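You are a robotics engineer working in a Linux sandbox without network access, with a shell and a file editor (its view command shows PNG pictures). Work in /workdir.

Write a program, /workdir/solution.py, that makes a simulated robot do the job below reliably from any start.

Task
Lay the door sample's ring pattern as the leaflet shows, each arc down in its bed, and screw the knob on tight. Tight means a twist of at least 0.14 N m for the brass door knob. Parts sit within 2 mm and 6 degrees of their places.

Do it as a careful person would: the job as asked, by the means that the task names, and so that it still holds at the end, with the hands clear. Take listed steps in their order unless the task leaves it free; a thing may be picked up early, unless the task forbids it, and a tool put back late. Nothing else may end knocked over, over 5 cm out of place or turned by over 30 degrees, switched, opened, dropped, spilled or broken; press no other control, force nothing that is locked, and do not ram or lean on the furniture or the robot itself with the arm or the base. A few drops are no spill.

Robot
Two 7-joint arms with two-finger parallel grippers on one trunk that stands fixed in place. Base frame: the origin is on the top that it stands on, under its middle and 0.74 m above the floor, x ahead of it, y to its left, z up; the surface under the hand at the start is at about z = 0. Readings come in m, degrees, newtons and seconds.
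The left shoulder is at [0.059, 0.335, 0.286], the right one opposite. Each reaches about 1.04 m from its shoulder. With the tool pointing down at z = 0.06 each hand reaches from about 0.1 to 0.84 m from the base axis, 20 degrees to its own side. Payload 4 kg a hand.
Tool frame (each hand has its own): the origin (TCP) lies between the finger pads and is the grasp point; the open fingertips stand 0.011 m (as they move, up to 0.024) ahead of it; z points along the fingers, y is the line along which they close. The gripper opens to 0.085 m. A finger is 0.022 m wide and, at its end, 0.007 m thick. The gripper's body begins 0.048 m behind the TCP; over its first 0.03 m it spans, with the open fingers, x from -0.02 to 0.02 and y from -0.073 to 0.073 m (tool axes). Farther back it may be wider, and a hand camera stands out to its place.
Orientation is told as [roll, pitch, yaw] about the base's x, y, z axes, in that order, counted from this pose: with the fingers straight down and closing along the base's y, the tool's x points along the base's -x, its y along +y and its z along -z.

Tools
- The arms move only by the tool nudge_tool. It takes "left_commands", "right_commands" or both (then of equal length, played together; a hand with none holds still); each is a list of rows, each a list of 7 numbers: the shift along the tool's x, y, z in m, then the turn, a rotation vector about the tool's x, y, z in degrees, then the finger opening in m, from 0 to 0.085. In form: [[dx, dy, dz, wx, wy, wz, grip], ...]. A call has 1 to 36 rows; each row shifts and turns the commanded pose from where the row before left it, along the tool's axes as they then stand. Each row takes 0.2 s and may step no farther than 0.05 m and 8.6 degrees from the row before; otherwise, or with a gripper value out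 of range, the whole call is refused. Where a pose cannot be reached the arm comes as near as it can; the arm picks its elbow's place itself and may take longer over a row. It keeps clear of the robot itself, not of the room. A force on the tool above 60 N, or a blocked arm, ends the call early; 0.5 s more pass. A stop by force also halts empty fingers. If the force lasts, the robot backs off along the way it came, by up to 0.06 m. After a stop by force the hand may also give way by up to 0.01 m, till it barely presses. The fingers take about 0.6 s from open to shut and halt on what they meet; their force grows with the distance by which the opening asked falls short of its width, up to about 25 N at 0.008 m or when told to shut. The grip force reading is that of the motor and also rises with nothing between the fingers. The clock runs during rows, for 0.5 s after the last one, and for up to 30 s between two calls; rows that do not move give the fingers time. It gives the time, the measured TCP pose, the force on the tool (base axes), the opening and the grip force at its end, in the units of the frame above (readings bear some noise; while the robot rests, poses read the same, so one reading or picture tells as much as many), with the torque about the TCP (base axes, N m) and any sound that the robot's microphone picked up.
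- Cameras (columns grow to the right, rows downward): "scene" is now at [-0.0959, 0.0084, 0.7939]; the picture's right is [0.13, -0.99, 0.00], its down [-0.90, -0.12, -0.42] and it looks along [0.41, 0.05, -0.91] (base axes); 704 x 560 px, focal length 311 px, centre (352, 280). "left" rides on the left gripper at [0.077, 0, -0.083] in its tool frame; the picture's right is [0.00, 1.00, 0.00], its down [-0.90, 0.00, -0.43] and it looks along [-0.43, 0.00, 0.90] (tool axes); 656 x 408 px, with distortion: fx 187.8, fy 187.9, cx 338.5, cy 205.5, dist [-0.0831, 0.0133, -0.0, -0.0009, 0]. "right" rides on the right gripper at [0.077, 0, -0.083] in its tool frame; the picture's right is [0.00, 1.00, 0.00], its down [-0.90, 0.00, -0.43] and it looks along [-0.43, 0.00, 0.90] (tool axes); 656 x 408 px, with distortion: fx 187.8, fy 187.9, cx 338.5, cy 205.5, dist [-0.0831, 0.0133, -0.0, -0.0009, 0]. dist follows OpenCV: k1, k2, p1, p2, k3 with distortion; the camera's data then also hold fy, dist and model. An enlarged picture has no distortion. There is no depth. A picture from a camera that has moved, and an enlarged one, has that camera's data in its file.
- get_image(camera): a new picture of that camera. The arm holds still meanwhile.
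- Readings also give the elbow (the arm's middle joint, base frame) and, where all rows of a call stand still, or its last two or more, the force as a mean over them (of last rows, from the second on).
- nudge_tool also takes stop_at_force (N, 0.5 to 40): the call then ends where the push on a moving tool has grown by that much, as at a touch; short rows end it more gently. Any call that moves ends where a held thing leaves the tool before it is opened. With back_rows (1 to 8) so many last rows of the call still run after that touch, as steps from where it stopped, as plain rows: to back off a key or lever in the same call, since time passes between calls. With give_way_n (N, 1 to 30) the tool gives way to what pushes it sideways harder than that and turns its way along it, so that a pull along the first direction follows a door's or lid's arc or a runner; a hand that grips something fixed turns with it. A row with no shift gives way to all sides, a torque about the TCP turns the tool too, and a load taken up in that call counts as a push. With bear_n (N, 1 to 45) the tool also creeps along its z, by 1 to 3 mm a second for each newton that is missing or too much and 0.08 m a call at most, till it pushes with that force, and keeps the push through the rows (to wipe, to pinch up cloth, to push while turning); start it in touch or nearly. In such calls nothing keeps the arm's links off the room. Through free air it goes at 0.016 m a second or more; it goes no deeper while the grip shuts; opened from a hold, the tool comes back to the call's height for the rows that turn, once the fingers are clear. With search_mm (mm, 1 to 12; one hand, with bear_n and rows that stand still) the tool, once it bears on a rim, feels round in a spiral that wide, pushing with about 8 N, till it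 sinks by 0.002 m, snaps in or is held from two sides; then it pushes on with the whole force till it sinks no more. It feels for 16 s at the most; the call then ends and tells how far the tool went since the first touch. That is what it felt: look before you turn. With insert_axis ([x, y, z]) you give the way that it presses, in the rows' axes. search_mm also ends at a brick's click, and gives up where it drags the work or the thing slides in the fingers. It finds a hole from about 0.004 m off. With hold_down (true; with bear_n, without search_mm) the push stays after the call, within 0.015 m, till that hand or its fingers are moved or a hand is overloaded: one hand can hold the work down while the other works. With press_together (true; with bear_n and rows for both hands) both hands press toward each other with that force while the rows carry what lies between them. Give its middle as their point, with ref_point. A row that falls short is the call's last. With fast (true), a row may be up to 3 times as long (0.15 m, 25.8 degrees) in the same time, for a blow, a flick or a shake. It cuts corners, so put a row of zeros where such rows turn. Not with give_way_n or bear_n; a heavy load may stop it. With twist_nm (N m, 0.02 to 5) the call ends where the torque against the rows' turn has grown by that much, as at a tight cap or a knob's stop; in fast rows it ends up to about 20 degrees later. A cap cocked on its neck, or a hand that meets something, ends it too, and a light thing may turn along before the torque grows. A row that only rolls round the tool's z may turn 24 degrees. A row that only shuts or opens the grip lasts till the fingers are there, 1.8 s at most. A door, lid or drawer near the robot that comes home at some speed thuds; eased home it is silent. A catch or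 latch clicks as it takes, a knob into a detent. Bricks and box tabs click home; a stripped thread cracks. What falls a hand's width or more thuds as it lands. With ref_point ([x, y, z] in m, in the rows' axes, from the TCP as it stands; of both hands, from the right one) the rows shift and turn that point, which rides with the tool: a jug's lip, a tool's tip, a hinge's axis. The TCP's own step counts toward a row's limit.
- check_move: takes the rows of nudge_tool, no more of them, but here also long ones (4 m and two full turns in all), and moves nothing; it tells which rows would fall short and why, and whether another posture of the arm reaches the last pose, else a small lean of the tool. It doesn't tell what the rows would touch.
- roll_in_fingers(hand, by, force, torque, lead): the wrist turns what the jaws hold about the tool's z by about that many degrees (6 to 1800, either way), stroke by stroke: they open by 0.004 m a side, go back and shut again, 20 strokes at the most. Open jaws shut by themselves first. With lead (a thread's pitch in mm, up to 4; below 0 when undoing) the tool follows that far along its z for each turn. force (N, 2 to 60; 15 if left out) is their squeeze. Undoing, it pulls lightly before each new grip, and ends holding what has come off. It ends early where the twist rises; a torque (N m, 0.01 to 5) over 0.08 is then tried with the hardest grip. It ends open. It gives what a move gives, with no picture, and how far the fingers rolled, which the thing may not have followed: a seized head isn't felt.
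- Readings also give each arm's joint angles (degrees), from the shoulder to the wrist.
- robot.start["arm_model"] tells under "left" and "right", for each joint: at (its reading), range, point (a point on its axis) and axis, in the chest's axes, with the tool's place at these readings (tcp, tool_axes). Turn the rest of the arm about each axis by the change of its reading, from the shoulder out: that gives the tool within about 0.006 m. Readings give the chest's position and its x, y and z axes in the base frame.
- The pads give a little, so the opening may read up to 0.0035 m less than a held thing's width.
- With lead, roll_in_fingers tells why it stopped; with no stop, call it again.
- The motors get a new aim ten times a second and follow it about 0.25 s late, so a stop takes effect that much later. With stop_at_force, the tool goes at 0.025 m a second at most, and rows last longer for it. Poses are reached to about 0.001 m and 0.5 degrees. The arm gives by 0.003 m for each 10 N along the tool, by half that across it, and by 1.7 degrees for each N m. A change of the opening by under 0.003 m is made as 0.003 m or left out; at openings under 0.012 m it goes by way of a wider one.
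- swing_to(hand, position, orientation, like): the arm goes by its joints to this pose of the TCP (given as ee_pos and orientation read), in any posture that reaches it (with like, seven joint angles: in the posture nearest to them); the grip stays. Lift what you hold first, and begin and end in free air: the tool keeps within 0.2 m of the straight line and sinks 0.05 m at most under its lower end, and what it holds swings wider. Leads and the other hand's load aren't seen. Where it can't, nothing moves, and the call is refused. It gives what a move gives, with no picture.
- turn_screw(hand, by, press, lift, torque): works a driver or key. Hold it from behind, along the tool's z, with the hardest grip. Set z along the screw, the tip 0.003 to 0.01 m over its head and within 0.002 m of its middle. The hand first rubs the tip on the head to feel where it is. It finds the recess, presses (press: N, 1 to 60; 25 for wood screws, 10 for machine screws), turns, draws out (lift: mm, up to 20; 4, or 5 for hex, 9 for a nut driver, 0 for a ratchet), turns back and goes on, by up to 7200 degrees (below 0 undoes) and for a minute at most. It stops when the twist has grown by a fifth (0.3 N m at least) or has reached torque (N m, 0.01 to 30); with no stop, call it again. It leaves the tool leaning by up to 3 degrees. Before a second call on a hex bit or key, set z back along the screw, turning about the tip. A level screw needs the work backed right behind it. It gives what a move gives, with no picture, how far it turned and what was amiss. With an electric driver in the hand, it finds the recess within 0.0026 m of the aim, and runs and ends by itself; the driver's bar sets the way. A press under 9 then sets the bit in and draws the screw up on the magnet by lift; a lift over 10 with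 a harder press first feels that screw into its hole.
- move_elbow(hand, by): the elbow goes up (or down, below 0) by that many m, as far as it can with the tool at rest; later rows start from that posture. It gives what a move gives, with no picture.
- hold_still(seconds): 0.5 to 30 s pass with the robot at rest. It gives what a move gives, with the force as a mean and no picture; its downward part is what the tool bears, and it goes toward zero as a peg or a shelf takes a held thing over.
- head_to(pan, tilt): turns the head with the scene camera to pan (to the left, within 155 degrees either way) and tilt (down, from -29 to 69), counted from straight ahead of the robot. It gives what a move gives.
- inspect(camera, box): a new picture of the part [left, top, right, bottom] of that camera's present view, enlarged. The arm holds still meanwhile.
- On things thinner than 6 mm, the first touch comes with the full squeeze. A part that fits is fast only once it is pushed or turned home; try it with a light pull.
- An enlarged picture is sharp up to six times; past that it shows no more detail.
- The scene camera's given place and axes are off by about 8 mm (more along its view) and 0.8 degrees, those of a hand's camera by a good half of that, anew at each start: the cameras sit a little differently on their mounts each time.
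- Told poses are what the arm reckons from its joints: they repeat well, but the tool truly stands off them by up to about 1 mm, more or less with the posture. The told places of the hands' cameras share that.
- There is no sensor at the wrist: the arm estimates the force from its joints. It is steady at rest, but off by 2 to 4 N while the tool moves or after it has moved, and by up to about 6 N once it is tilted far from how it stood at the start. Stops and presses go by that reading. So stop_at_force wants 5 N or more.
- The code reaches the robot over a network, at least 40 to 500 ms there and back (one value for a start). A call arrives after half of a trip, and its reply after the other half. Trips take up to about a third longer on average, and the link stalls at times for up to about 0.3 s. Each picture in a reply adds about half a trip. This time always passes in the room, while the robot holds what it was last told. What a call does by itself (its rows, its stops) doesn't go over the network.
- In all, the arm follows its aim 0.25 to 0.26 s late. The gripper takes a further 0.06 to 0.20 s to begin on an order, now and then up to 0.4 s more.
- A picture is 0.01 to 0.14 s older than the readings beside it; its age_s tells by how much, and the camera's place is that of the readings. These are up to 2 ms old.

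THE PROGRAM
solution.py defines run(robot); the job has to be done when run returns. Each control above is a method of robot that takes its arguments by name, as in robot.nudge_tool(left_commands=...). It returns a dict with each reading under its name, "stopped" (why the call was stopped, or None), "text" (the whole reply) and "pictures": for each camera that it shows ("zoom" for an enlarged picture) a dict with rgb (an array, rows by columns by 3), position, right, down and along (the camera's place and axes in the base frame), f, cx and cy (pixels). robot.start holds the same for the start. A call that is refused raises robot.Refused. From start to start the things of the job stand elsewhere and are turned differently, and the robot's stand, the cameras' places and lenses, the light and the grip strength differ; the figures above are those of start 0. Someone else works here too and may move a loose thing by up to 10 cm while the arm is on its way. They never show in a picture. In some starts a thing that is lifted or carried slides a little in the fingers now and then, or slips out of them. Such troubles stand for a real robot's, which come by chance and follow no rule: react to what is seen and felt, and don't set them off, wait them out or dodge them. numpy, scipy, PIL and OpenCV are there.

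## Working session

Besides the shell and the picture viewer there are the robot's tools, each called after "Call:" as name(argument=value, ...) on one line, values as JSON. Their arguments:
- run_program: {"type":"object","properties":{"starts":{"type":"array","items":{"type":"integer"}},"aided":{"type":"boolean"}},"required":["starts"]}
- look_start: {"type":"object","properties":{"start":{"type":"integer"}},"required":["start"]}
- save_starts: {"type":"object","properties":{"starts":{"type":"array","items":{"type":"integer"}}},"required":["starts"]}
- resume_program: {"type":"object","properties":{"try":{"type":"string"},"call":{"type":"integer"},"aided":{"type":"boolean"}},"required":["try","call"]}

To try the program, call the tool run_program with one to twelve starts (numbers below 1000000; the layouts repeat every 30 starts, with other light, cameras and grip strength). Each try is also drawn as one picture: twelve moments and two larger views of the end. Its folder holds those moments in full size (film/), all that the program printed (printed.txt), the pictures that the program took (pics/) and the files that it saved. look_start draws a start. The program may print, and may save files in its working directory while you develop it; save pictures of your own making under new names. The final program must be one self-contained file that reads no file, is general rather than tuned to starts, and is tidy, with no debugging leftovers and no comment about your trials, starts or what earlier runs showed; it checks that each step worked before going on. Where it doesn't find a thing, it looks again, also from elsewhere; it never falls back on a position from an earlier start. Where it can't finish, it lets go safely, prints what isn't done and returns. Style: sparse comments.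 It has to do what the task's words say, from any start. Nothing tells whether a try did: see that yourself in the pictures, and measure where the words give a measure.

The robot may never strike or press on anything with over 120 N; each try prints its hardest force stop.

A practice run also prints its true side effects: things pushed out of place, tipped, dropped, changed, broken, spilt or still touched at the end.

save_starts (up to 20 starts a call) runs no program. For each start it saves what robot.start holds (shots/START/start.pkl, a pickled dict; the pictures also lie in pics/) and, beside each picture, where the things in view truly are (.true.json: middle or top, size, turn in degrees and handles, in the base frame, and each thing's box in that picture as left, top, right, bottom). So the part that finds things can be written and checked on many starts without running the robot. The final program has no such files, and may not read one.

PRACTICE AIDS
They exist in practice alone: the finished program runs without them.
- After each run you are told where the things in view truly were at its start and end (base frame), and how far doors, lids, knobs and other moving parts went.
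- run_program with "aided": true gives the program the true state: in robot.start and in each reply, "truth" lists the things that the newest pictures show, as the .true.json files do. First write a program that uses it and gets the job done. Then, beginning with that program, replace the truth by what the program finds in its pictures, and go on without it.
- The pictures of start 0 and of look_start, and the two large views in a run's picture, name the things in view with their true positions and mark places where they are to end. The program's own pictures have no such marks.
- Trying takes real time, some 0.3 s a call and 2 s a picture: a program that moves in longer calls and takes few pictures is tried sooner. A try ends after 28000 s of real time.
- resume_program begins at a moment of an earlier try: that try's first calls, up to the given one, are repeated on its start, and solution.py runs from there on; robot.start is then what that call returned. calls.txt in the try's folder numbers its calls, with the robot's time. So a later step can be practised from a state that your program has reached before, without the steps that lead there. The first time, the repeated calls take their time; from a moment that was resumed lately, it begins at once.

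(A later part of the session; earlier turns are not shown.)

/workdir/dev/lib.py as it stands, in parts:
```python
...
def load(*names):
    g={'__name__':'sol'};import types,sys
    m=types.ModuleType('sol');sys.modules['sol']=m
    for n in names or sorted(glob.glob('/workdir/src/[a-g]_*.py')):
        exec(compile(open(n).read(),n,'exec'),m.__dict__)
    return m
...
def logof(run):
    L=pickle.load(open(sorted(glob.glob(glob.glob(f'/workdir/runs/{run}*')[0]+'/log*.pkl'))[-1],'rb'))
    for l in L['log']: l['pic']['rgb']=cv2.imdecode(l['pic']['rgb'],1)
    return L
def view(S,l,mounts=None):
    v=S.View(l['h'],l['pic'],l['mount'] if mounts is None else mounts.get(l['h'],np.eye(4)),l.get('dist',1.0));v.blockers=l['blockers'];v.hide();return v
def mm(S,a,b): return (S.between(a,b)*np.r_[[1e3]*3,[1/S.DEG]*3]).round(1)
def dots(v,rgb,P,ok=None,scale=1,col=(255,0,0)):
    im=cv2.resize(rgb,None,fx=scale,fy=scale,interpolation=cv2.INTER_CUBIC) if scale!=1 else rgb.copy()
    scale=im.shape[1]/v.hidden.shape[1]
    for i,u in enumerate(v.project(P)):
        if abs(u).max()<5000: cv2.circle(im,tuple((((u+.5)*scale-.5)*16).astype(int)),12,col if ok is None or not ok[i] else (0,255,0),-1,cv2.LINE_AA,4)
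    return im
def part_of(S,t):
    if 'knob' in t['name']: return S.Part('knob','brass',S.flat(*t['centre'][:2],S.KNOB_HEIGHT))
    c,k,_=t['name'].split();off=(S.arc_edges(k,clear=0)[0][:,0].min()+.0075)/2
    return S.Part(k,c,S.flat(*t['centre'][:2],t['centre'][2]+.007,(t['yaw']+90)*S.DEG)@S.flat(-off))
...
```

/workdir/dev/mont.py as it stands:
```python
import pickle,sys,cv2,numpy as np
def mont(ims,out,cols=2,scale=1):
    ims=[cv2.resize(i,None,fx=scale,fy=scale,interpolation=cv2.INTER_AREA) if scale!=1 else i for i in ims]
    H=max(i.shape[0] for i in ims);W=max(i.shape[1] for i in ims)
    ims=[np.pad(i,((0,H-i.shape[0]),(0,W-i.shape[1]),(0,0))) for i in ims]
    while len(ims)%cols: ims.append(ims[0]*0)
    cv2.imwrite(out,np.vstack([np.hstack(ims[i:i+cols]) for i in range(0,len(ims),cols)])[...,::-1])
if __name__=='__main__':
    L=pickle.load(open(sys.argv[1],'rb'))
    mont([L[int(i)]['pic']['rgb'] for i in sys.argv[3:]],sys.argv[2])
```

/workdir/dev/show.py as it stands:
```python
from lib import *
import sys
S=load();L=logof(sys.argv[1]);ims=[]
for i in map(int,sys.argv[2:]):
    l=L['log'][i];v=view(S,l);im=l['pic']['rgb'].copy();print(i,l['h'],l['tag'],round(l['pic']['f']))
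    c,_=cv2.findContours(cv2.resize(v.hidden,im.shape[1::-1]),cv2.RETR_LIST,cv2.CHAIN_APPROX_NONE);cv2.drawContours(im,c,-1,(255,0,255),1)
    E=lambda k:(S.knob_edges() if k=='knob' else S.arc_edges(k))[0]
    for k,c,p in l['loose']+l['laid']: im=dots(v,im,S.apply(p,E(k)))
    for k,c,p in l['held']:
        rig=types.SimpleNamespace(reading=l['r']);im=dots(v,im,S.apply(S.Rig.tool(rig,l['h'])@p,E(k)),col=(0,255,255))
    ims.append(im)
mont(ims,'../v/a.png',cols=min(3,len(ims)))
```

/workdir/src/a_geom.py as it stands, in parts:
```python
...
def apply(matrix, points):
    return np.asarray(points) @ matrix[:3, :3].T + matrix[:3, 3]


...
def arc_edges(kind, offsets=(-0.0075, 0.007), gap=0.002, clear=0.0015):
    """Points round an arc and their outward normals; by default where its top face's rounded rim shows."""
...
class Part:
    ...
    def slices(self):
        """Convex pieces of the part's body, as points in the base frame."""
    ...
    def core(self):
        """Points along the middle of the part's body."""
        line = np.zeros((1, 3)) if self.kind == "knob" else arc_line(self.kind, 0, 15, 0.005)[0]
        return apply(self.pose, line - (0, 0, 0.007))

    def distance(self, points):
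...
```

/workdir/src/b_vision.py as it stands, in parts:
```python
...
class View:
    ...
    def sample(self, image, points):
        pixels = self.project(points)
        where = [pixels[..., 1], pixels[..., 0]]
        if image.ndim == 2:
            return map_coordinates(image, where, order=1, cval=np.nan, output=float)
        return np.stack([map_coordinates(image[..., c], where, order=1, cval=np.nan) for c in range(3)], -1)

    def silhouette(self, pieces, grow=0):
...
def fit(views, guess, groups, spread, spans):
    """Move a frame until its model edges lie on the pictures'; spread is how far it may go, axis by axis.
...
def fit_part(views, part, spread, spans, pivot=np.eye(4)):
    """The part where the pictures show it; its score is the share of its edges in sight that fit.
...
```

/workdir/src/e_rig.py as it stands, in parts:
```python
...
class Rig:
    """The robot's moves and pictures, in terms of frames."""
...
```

View /workdir/runs/015_start0/film.png

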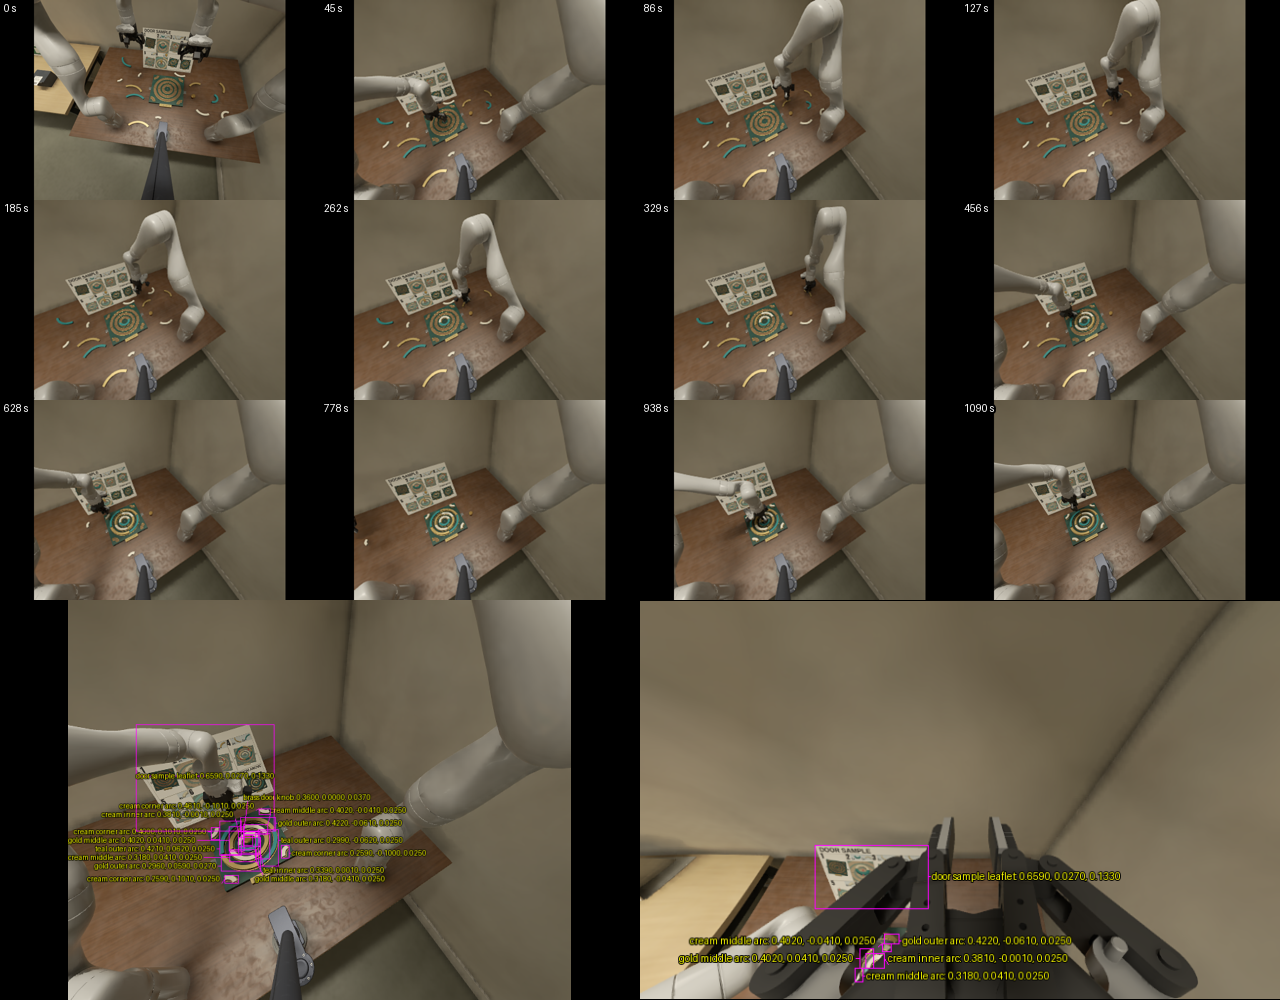

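```bash
cd /workdir; f=runs/015_start3/notes.txt; grep -a -B5 check $f | grep -a "check\|door" | cut -c1-70 | tail -34;  sed -n '/== brass/,$p' $f | grep -a "^touch\|^bear\|^roll\|rolled\|stopped\|left_moment\|right_moment\|sound" | cut -c1-120; cd dev; python - <<'E'
from lib import *
S=load();L=logof('015_start0');G=L['log']
print([t for t in G[-1]['truth'] if 'knob' in t['name']] if isinstance(G[-1]['truth'],list) else G[-1]['truth'].keys())
ims=[G[i]['pic']['rgb'] for i in range(114,118)]
mont([cv2.resize(i,None,fx=1.4,fy=1.4,interpolation=cv2.INTER_CUBIC) for i in ims],'../v/a.png',cols=2)
E
```

```text
  check gold middle arc 0.93 [-0.6 -0.1 -0.9] 0.9 #53
  check cream middle arc 0.9 [-0.7  0.9  2.3] 2.4 #53
  door 305 343 0.1 -0.5 0.7 -0.1 0.1 -0.0 #81
  door 263 305 -0.2 -0.2 0.5 -0.1 0.0 0.0 #81
  door 265 301 -0.1 -0.4 0.0 0.1 0.0 -0.1 #81
  door 319 340 0.1 -0.2 0.4 -0.0 0.1 -0.0 #81
  check teal inner arc 0.93 [-0.7 -0.6 -0.7] 0.9 #81
  check cream inner arc 0.86 [-0.9 -0.1 -1.2] 1.2 #81
  check gold middle arc 0.94 [-0.8 -0.4 -0.6] 1.1 #81
  check cream middle arc 0.86 [-1.7 -0.4 -0.7] 1.8 #81
  check gold middle arc 0.92 [-0.7 -0.2 -0.9] 1.0 #81
  check cream middle arc 0.84 [-0.1  1.1  1.6] 1.7 #81
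  check teal outer arc 0.9 [-1.1 -0.4 -0.4] 1.2 #81
  check gold outer arc 0.9 [-0.1 -0.2 -0.9] 1.3 #81
  check teal outer arc 0.87 [-0.7 -0.5 -1.4] 1.4 #81
  check gold outer arc 0.88 [-0.6 -0.2 -0.9] 1.1 #81
  door 136 146 0.2 -0.5 0.5 0.0 0.0 -0.0 #105
  door 85 122 0.6 -0.3 0.1 0.0 -0.0 0.1 #105
  door 90 121 0.7 0.7 -0.1 -0.0 -0.0 -0.0 #105
  door 135 145 0.2 0.2 0.4 -0.0 -0.0 0.1 #105
  check teal inner arc 0.75 [-1.4 -0.7 -1.8] 1.8 #105
  check cream inner arc 0.66 [-1.5 -1.  -3.6] 3.6 #105
  check gold middle arc 0.86 [-0.9 -0.9 -1.9] 1.9 #105
  check cream middle arc 0.79 [-2.8 -1.4 -1.8] 3.0 #105
  check gold middle arc 0.83 [-1.6 -0.4 -1.4] 1.9 #105
  check cream middle arc 0.77 [-0.5  0.7  0.4] 1.5 #105
  check teal outer arc 0.83 [-1.8 -0.6 -0.6] 1.9 #105
  check gold outer arc 0.85 [-0.2 -0.4 -1.9] 2.0 #105
  check teal outer arc 0.82 [-1.9 -0.5 -1. ] 2.2 #105
  check gold outer arc 0.75 [-1.7 -1.3 -3.1] 3.6 #105
  check cream corner arc 0.97 [-1.4 -2.1 -1.7] 2.4 #105
  check cream corner arc 0.93 [-1.4 -1.8 -1.4] 1.9 #105
  check cream corner arc 0.91 [-1.9 -2.3 -1.5] 3.0 #105
  check cream corner arc 0.91 [-1.9 -2.5 -1.8] 3.3 #105
touch 0.6 0.4 -8.3 -0.1 0.1 0.2 t: 765.9
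left_moment: [0.22, 0.04, 0.1]
right_moment: [0.27, 0.15, -0.03]
stopped in row 1 (left hand): the force on the tool changed by as much as was asked; the commanded pose now lies on the 
bear 0.6 0.4 -8.3 -0.1 0.1 0.2 t: 767.4
left_moment: [0.23, 0.06, 0.12]
right_moment: [0.27, 0.15, -0.02]
roll -0.8 1.1 -5.3 -0.1 -0.4 -149.1 t: 832.8
left_moment: [0.11, 0.09, 0.02]
right_moment: [0.26, 0.12, -0.05]
fingers rolled: 930.0
roll -0.7 1.3 -2.7 0.7 0.1 -149.1 t: 893.6
left_moment: [0.06, 0.19, -0.1]
right_moment: [0.29, 0.15, 0.01]
fingers rolled: 720.0
roll -0.3 1.6 -1.0 -0.6 -0.6 121.4 t: 948.1
left_moment: [0.05, 0.2, 0.07]
right_moment: [0.28, 0.14, -0.02]
fingers rolled: 501.0
stopped: the twist at the wrist rose to the torque asked for #110
roll -0.5 1.5 -0.8 -0.3 -0.4 130.4 t: 960.7
left_moment: [0.23, 0.05, 0.08]
right_moment: [0.3, 0.14, 0.03]
fingers rolled: 1.0
stopped: the twist at the wrist rose to the torque asked for #110
[{'name': 'brass door knob', 'centre': [0.36, 0.0, 0.037], 'size': [0.032, 0.032, 0.037], 'yaw': 89.0, 'tilt': 0, 'foot_top_z': [0.018, 0.055]}]
```

View /workdir/v/a.png

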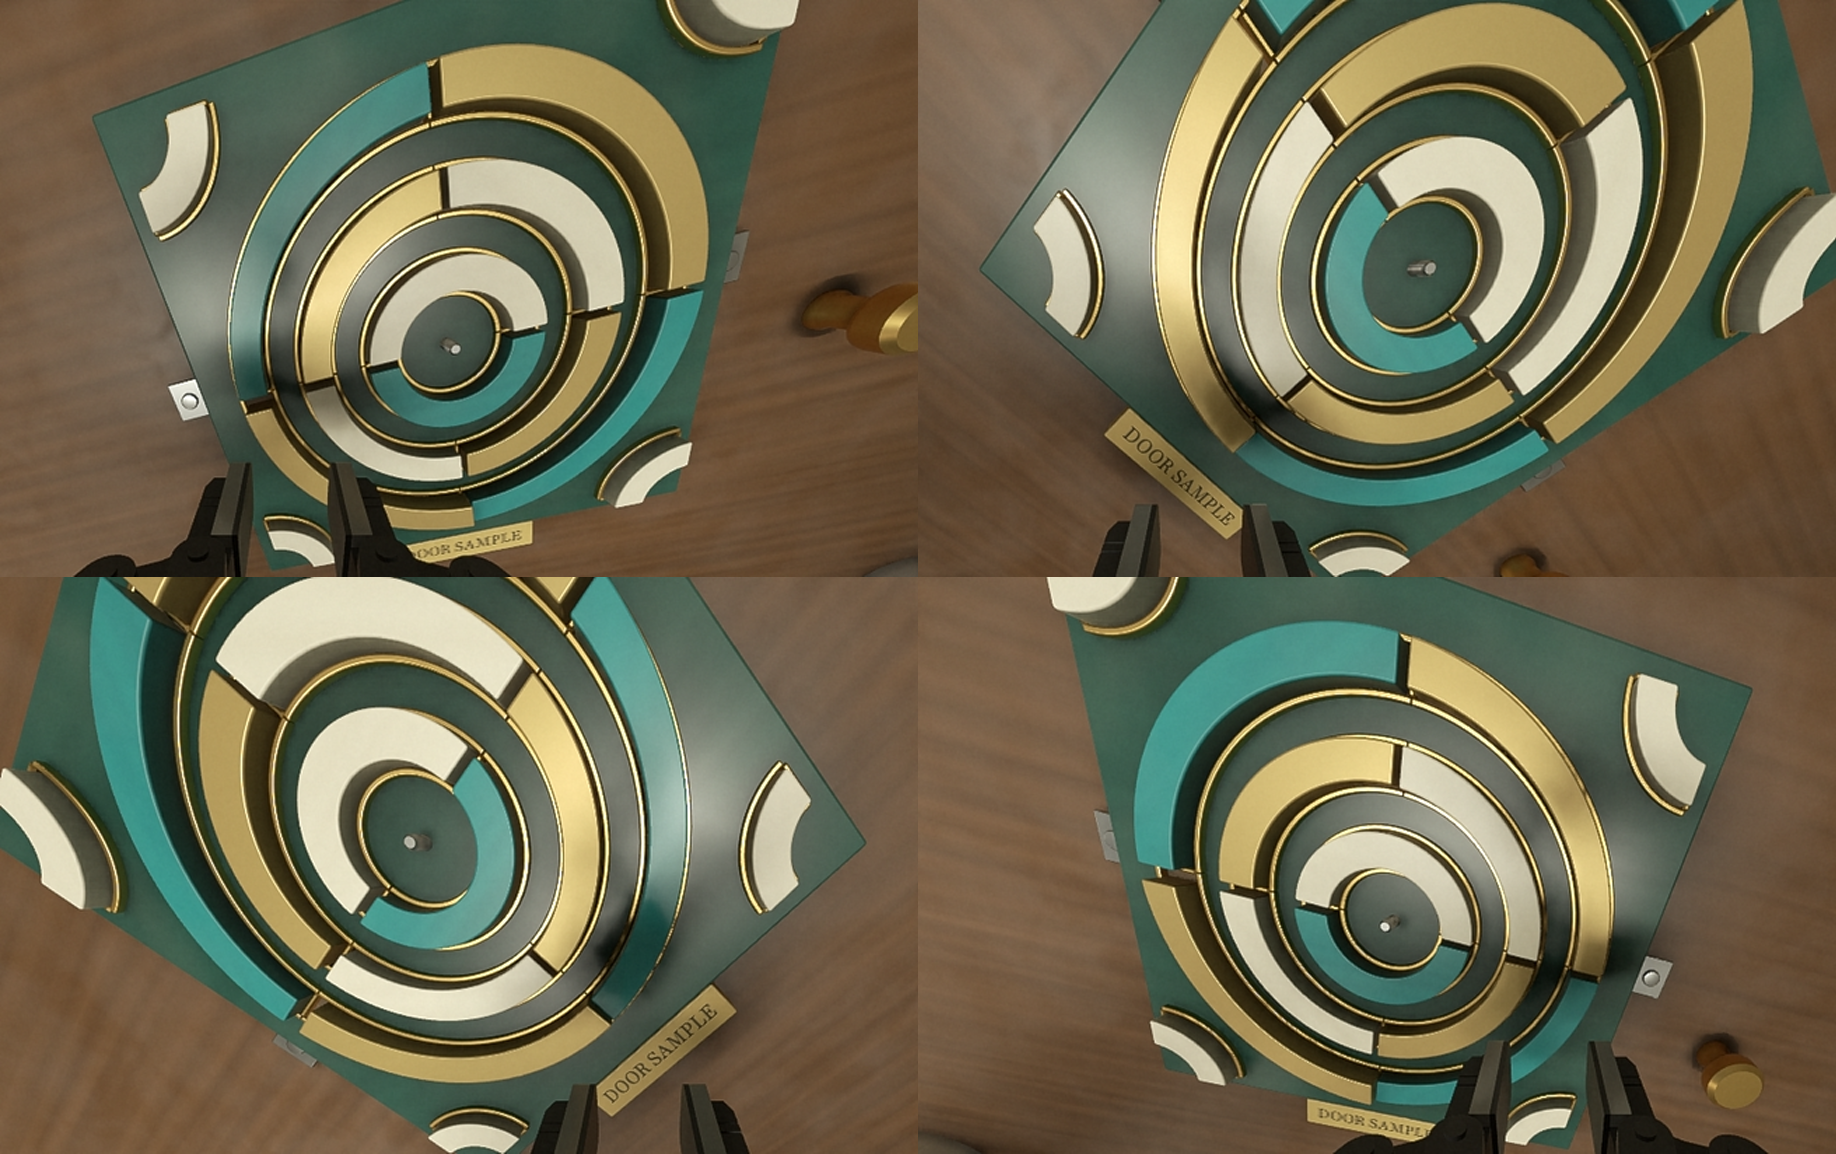

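```bash
cd /workdir; f=runs/015_start3/notes.txt; grep -a "^==\|SLIP\|seat\|rub\|held\|gripped" $f | cut -c1-100 | awk '/^==/{printf "\n"} {printf "%s |", $0}' | sed 's/  */ /g;s/ #[0-9]* |/ |/2g;s/-\?0\.0 -\?0\.0 -\?0\.0//g' | cut -c1-300 | sed -n 4,10p; cd dev; cat > t17.py <<'E'
from lib import *
import sys
S=load();D=S.DEG
for run in sys.argv[1:]:
  L=logof(run);G=L['log'];ref=None
  for i,l in enumerate(G):
    tag=l['tag']
    if not(tag.startswith('look/take') or 'line_up' in tag): continue
    tool=S.Rig.tool(types.SimpleNamespace(reading=l['r']),l['h'])
    T=[t for t in l['truth'] if 'arc' in t['name'] or 'knob' in t['name']]
    tip=S.apply(tool,(0,0,.02));t=min(T,key=lambda t:S.Part.distance(part_of(S,t),tip[None])[0])
    p=part_of(S,t);h=np.linalg.inv(tool)@p.pose
    if 'take' in tag: ref=h
    else:
        d=mm(S,ref,h)
        if abs(d[:3]).max()>1.6 or t['tilt']>1 or abs(d[5])>1.6: print(run,i,t['name'],d[[0,1,2,5]],t['tilt'],t['foot_top_z'])
  print(run,'end',[(t['name'],t['tilt'],t['foot_top_z']) for t in G[-1]['truth'] if 'arc' in t['name'] and t['foot_top_z']!=[.018,.032]])
E
python t17.py 015_start0 015_start3 014_start1 014_start2; python show.py 015_start0 89 90 91 >/dev/null
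```

```text
== gold middle arc left 1.1 direct 0 165.5 #27 |gripped 0.96 1.0 0.5  -0.4 | held 0.94 [17, 1, 22, 11] -0.3 -1.0  -0.6 | held 0.79 [17, 2, 21, 4] -0.2 -0.4  -0.3 | seat False 0.6 0.1 -1.3 -0.2 -0.1 -0.1 [0.3, -0.9, 2.1] | rub -0.2 0.6 0.2 -0.2 0.1 0.0 [-1.0, 1.1, 5.8] None |
== cream middle arc left 0.1 direct 0 209.6 #32 |
== cream middle arc left 0.1 direct 0 216.2 #34 |gripped 0.96 0.1 0.2  -0.1 | held 0.85 [11, 0, 20, 10] -0.2 0.5  0.5 | held 0.91 [12, 0, 21, 9] 0.1 0.1  0.2 | seat False 0.1 0.6 -1.5 0.2 0.1 -0.2 [-0.2, 0.0, 3.7] | rub 0.1 0.7 -0.4 -0.2 0.4 -0.3 [0.4, -0.8, 6.5] None |
== gold middle arc left 0.2 direct 0 252.1 #39 |gripped 0.96 0.6 0.6  -0.9 | held 0.55 [6, 0, 9, 11] -0.2 -1.0  -1.0 | held 0.96 [12, 0, 22, 12] -0.9 -0.1  0.6 | seat False 0.6 -0.1 -2.2 -0.1 0.1 -0.2 [1.1, -2.3, 3.1] | rub 0.7 0.4 1.3 -0.1 0.2 -0.2 [0.7, -2.4, 5.2] None |
== cream middle arc right 1.3 direct 0 285.8 #44 |gripped 0.88 0.3 -0.6  0.2 | held 0.9 [12, 10, 21, 0] -0.0 0.1  -0.1 | held 0.9 [12, 10, 21, 0] 0.2 -0.3  -0.2 | seat False 0.4 -0.2 -2.4 -0.2 -0.1 -0.1 [-0.8, 0.2, 3.9] | rub 0.8 -0.6 -0.4 0.2 0.1 -0.2 [-0.4, 1.9, 5.9] None |
== teal outer arc left 0.6 direct 0 351.7 #53 |gripped 0.78 0.6  0.0 0.2 | held 0.71 [7, 8, 19, 0] 0.2 0.2  0.1 | held 0.79 [15, 11, 12, 0] 0.1 0.2  0.2 | seat False 0.3 0.0 -1.1 -0.1 0.4 -0.2 [1.1, -1.2, 1.3] | rub 0.2 -0.2 1.2 0.0 0.2 0.1 [0.3, 0.2, 5.4] None |
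== gold outer arc right 0.6 direct 0 385.5 #58 |gripped 0.98 -0.1 -0.4  -0.3 | held 0.88 [9, 0, 21, 12] -0.3 -0.4  -0.1 | held 0.96 [14, 0, 21, 12] -0.1 0.4  0.2 | seat False -0.3 -0.2 -0.5 -0.3 0.0 0.0 [-0.3, -0.9, 1.7] | rub 0.2 0.1 0.7 -0.1 0.1 0.0 [-0.8, -0.5, 4.8] None |
015_start0 41 gold middle arc [ 0.1  0.8  2.6 -0. ] 0 [0.051, 0.066]
015_start0 81 gold outer arc [ 0.  -0.5  0.9  0.1] 2 [0.027, 0.046]
015_start0 121 brass door knob [ 7.000e-01 -1.000e-01 -5.540e+01 -1.371e+02] 0 [0.055, 0.093]
015_start0 122 brass door knob [ 7.000e-01  1.000e-01 -3.580e+01 -1.371e+02] 0 [0.036, 0.073]
015_start0 end [('gold outer arc', 3, [0.017, 0.037])]
015_start3 108 brass door knob [-3.000e-01  1.000e-01 -5.560e+01 -1.209e+02] 0 [0.056, 0.093]
015_start3 109 brass door knob [   0.7    0.6  -36.  -120.8] 0 [0.036, 0.073]
015_start3 end [('cream middle arc', 3, [0.017, 0.035])]
014_start1 85 cream corner arc [-0.3  2.4 -0.1  0.5] 0 [0.05, 0.064]
014_start1 end []
014_start2 end [('teal outer arc', 2, [0.017, 0.035])]
```

```bash
cd /workdir/dev; cat > t18.py <<'E'
from lib import *
import sys
S=load();D=S.DEG
def open_points(v,door,group,covers):
    m=v.silhouette([q for p in covers for q in p.slices()])
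    P,N,style=group;ok=np.nan_to_num(v.sample(m,S.apply(door,P[:,None]+N[:,None]*np.array([-.0012,0,.0012])[:,None])),nan=1).max(1)==0
    return P[ok],N[ok],style
for run in sys.argv[1:]:
  L=logof(run);G=L['log'];idx=[i for i,l in enumerate(G) if 'check_beds' in l['tag']]
  for grp in np.split(idx,np.flatnonzero(np.diff(idx)>1)+1):
    V=[view(S,G[i]) for i in grp];laid=[S.Part(*q) for q in G[grp[0]]['laid']];door=G[grp[0]]['door']
    for v in V:
        gs=[open_points(v,door,g,laid) for g in (S.WALLS,S.RIM)]
        for p in laid:
            P,N=S.arc_edges(p.kind);r=np.linalg.inv(door)@p.pose;gs.append((S.apply(r,P[::2]),N[::2]@r[:3,:3].T,'strongest'))
        gs=[g for g in gs if len(g[0])>8]
        d,fits,seen=S.fit([v],door,gs,(0.001, 0.001, 0.0005, 0.002, 0.002, 0.003),(.003,.002,.0015))
        v.told=door@np.linalg.inv(d)@v.told
        #print('   ',fits.sum(),seen.sum(),mm(S,door,d))
    out=[]
    for p in laid:
        f=S.fit_part(V,p,S.ANYHOW,(.0015,.0015,.0012))[0];r=(f.core()-p.core())*1e3
        out.append('%s%s %.2f %s %.1f'%(p.colour[0],p.kind[0],f.score,r[[0,7,14],2].round(1),np.hypot(*r.T[:2]).max()))
    print(run,' | '.join(out))
E
python t18.py 015_start0 015_start3 | sed 's/  */ /g'; python show.py 015_start0 79 80 81 >/dev/null
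```

```text
015_start0 ti 0.94 [-0.7 -0.5 -1.2] 0.5 | ci 0.74 [-0.5 1. -0.6] 0.7
015_start0 ti 0.95 [-0.4 -0.4 -0.4] 0.5 | ci 0.86 [-0.5 0.4 -0.7] 0.9 | gm 0.93 [-0.4 -0.1 -0.4] 0.6 | cm 0.89 [-0.8 1.9 2.6] 1.6 | gm 0.91 [-0.4 0.1 -0.5] 0.4 | cm 0.83 [-0.4 0.6 -0. ] 0.8
015_start0 ti 0.94 [-0.5 -0.1 -0.5] 0.4 | ci 0.79 [-0.2 1.1 -0.1] 0.9 | gm 0.89 [-0.1 0.3 -0.3] 0.5 | cm 0.80 [0. 1.3 0.2] 0.2 | gm 0.90 [-0.5 0.2 -0.2] 0.5 | cm 0.85 [-1.2 0.2 -0.3] 1.2 | to 0.92 [ 0.1 0.2 -0.7] 0.6 | go 0.85 [-0.4 0.6 -0.2] 0.5 | to 0.96 [-0.9 -0.2 -0.4] 1.0 | go 0.75 [-0.2 0.3 2.8] 0.2
015_start0 ti 0.93 [-0.2 -0.2 -0.2] 0.5 | ci 0.82 [-1.3 0.3 -0.4] 0.9 | gm 0.88 [-0.2 0.1 -0. ] 0.9 | cm 0.86 [-1.5 -0. -0. ] 0.9 | gm 0.87 [-0.5 0.4 -0.1] 0.5 | cm 0.85 [ 0.1 0.8 -0.3] 0.6 | to 0.91 [-0.5 -0.1 -0.3] 0.5 | go 0.91 [ 0.2 0.3 -0.2] 0.8 | to 0.91 [-0.6 -0.2 -0.8] 0.9 | go 0.75 [-1.3 -0. 2.5] 1.0 | cc 0.94 [-0.5 -0.9 -0.6] 0.8 | cc 1.00 [-0.3 -0.6 -0.1] 0.5 | cc 0.95 [-0.2 -0.9 -0.6] 1.1 | cc 0.95 [-0.7 -1.2 -0.5] 1.0
015_start3 ti 0.89 [-1.5 -0.5 -0.6] 0.8 | ci 0.76 [-0.5 0.1 -2.4] 0.6
015_start3 ti 0.94 [-0.4 -0.3 -0.4] 0.5 | ci 0.90 [-0.7 0.2 -0.7] 0.4 | gm 0.92 [-0.5 -0.1 -0.4] 0.6 | cm 0.91 [-0.8 0.1 -0.4] 0.7 | gm 0.92 [-0.3 0. -0.6] 0.3 | cm 0.84 [-0.2 1. 1.9] 1.6
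015_start3 ti 0.94 [-0.2 -0.1 -0.1] 0.5 | ci 0.92 [-0.3 0.4 -0.4] 0.4 | gm 0.93 [-0.2 0.1 -0.2] 0.6 | cm 0.87 [-0.9 0.2 -0.2] 0.4 | gm 0.91 [-0.1 0.3 -0.4] 0.3 | cm 0.84 [0.1 1.4 2.2] 0.5 | to 0.94 [-0.4 -0.1 -0.3] 0.7 | go 0.92 [ 0.1 0. -0.3] 1.0 | to 0.89 [-0.2 -0. -0.7] 0.2 | go 0.88 [-0.5 0. -0.3] 0.7
015_start3 ti 0.90 [-0.5 -0.3 -0.2] 0.4 | ci 0.74 [-0.5 0.6 -1.5] 0.3 | gm 0.92 [ 0. 0.4 -0.2] 0.5 | cm 0.81 [-1.7 0.1 -0.1] 0.9 | gm 0.86 [-0. 0.9 -0.3] 0.4 | cm 0.79 [0.4 2.1 2.4] 0.5 | to 0.94 [-0.3 0.7 0.4] 0.6 | go 0.91 [ 0.7 0.7 -0.3] 1.4 | to 0.84 [-0.2 0.7 -0.2] 0.4 | go 0.92 [ 0. 0.7 -0.4] 0.9 | cc 0.98 [ 0.1 -0.5 -0.3] 0.5 | cc 0.97 [-0.4 -0.7 -0.2] 0.6 | cc 0.95 [-0. -0.5 0.2] 0.8 | cc 0.98 [-0.4 -0.8 -0. ] 0.9
```

View /workdir/v/a.png

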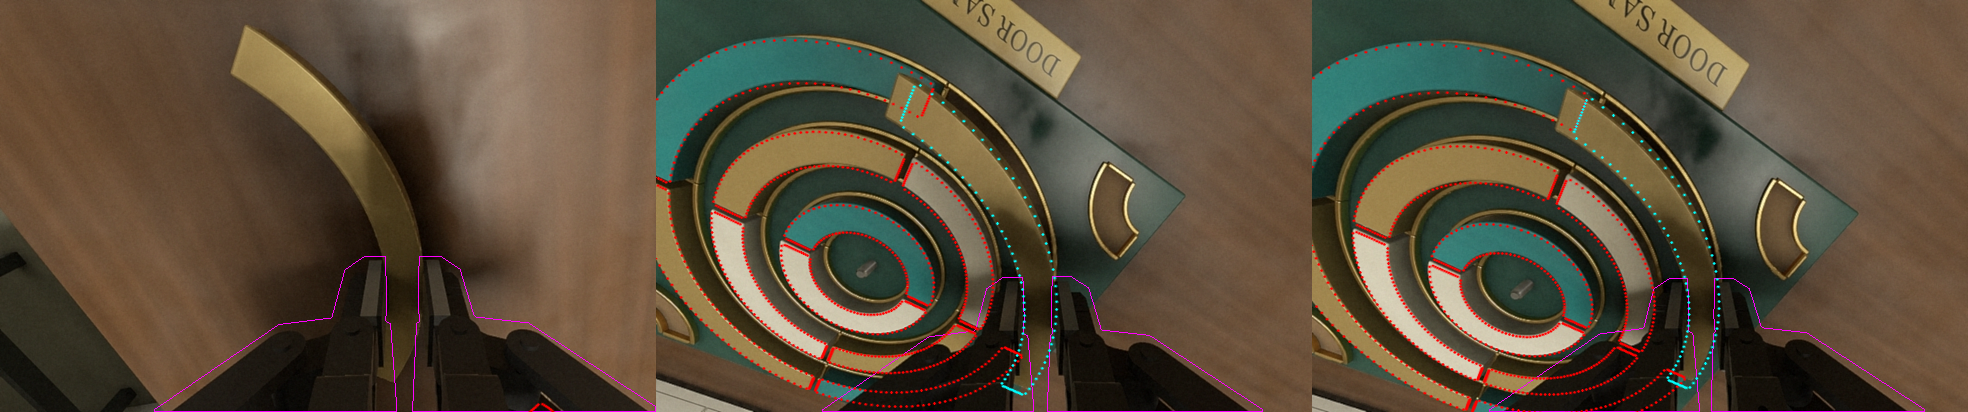

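```bash
cd /workdir; grep -a -A4 "gold outer arc right" runs/015_start0/notes.txt | cut -c1-120; cd dev; python - <<'E'
from lib import *
S=load();L=logof('015_start0');G=L['log']
for i in (77,78,79,80,81):
    l=G[i];tool=S.Rig.tool(types.SimpleNamespace(reading=l['r']),l['h'])
    t=min([t for t in l['truth'] if 'gold outer' in t['name']],key=lambda t:np.linalg.norm(np.array(t['centre'])-tool[:3,3]))
    p=part_of(S,t);print(i,t['centre'],t['yaw'],t['tilt'],t['foot_top_z'],mm(S,tool,p.pose)[:3], mm(S,tool@G[80]['held'][0][2],p.pose))
idx=[i for i,l in enumerate(G) if 'check_beds' in l['tag']]
for i in idx[::4]: print(i,[(t['name'],t['tilt'],t['foot_top_z']) for t in G[i]['truth'] if 'arc' in t['name'] and t['foot_top_z'][0]>.01 and t['foot_top_z']!=[.018,.032]])
l=G[79];v=view(S,l);tool=S.Rig.tool(types.SimpleNamespace(reading=l['r']),l['h'])
mont([dots(v,l['pic']['rgb'],S.apply(tool@G[80]['held'][0][2],S.arc_edges('outer')[0]))],'../v/a.png',cols=1)
E
```

```text
== gold outer arc right 1.3 direct 0 534.5 #77
width gold outer arc 0.0157 0.0155 24.8 moved 0.0047 #79
gripped 0.74 1.0 -0.1 -0.0 -0.0 0.0 0.0 #80
  held 0.56 [10, 0, 22, 0] -0.7 -0.3 0.0 0.0 -0.0 -0.0 #81
  door 106 151 -0.2 -0.4 0.3 -0.1 -0.1 -0.1 #81
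77 [0.06, 0.17, 0.007] -87.0 0 [0.0, 0.014] [ 29.1  -6.5 115.2] [-4.300e+00  9.000e+00 -1.005e+02  1.000e-01  1.000e-01  5.600e+00]
78 [0.06, 0.17, 0.007] -87.0 0 [0.0, 0.014] [28.3 -5.2 49.3] [ -3.    7.8 -34.7   0.2   0.    5.1]
79 [0.061, 0.17, 0.007] -87.0 0 [0.0, 0.014] [26.  -3.3 14.6] [-1.5  5.1 -0.   0.  -0.   3.1]
80 [0.297, 0.058, 0.057] 48.0 0 [0.05, 0.064] [26.  -3.1 14.5] [-1.3  5.1  0.1  0.   0.1  3.2]
81 [0.297, 0.058, 0.037] 48.0 2 [0.027, 0.046] [25.5 -3.1 13.8] [-1.5  4.6  0.9 -0.1  0.   3.2]
34 []
58 [('cream middle arc', 2, [0.018, 0.035])]
82 [('gold outer arc', 3, [0.017, 0.037])]
114 [('gold outer arc', 3, [0.017, 0.037])]
```

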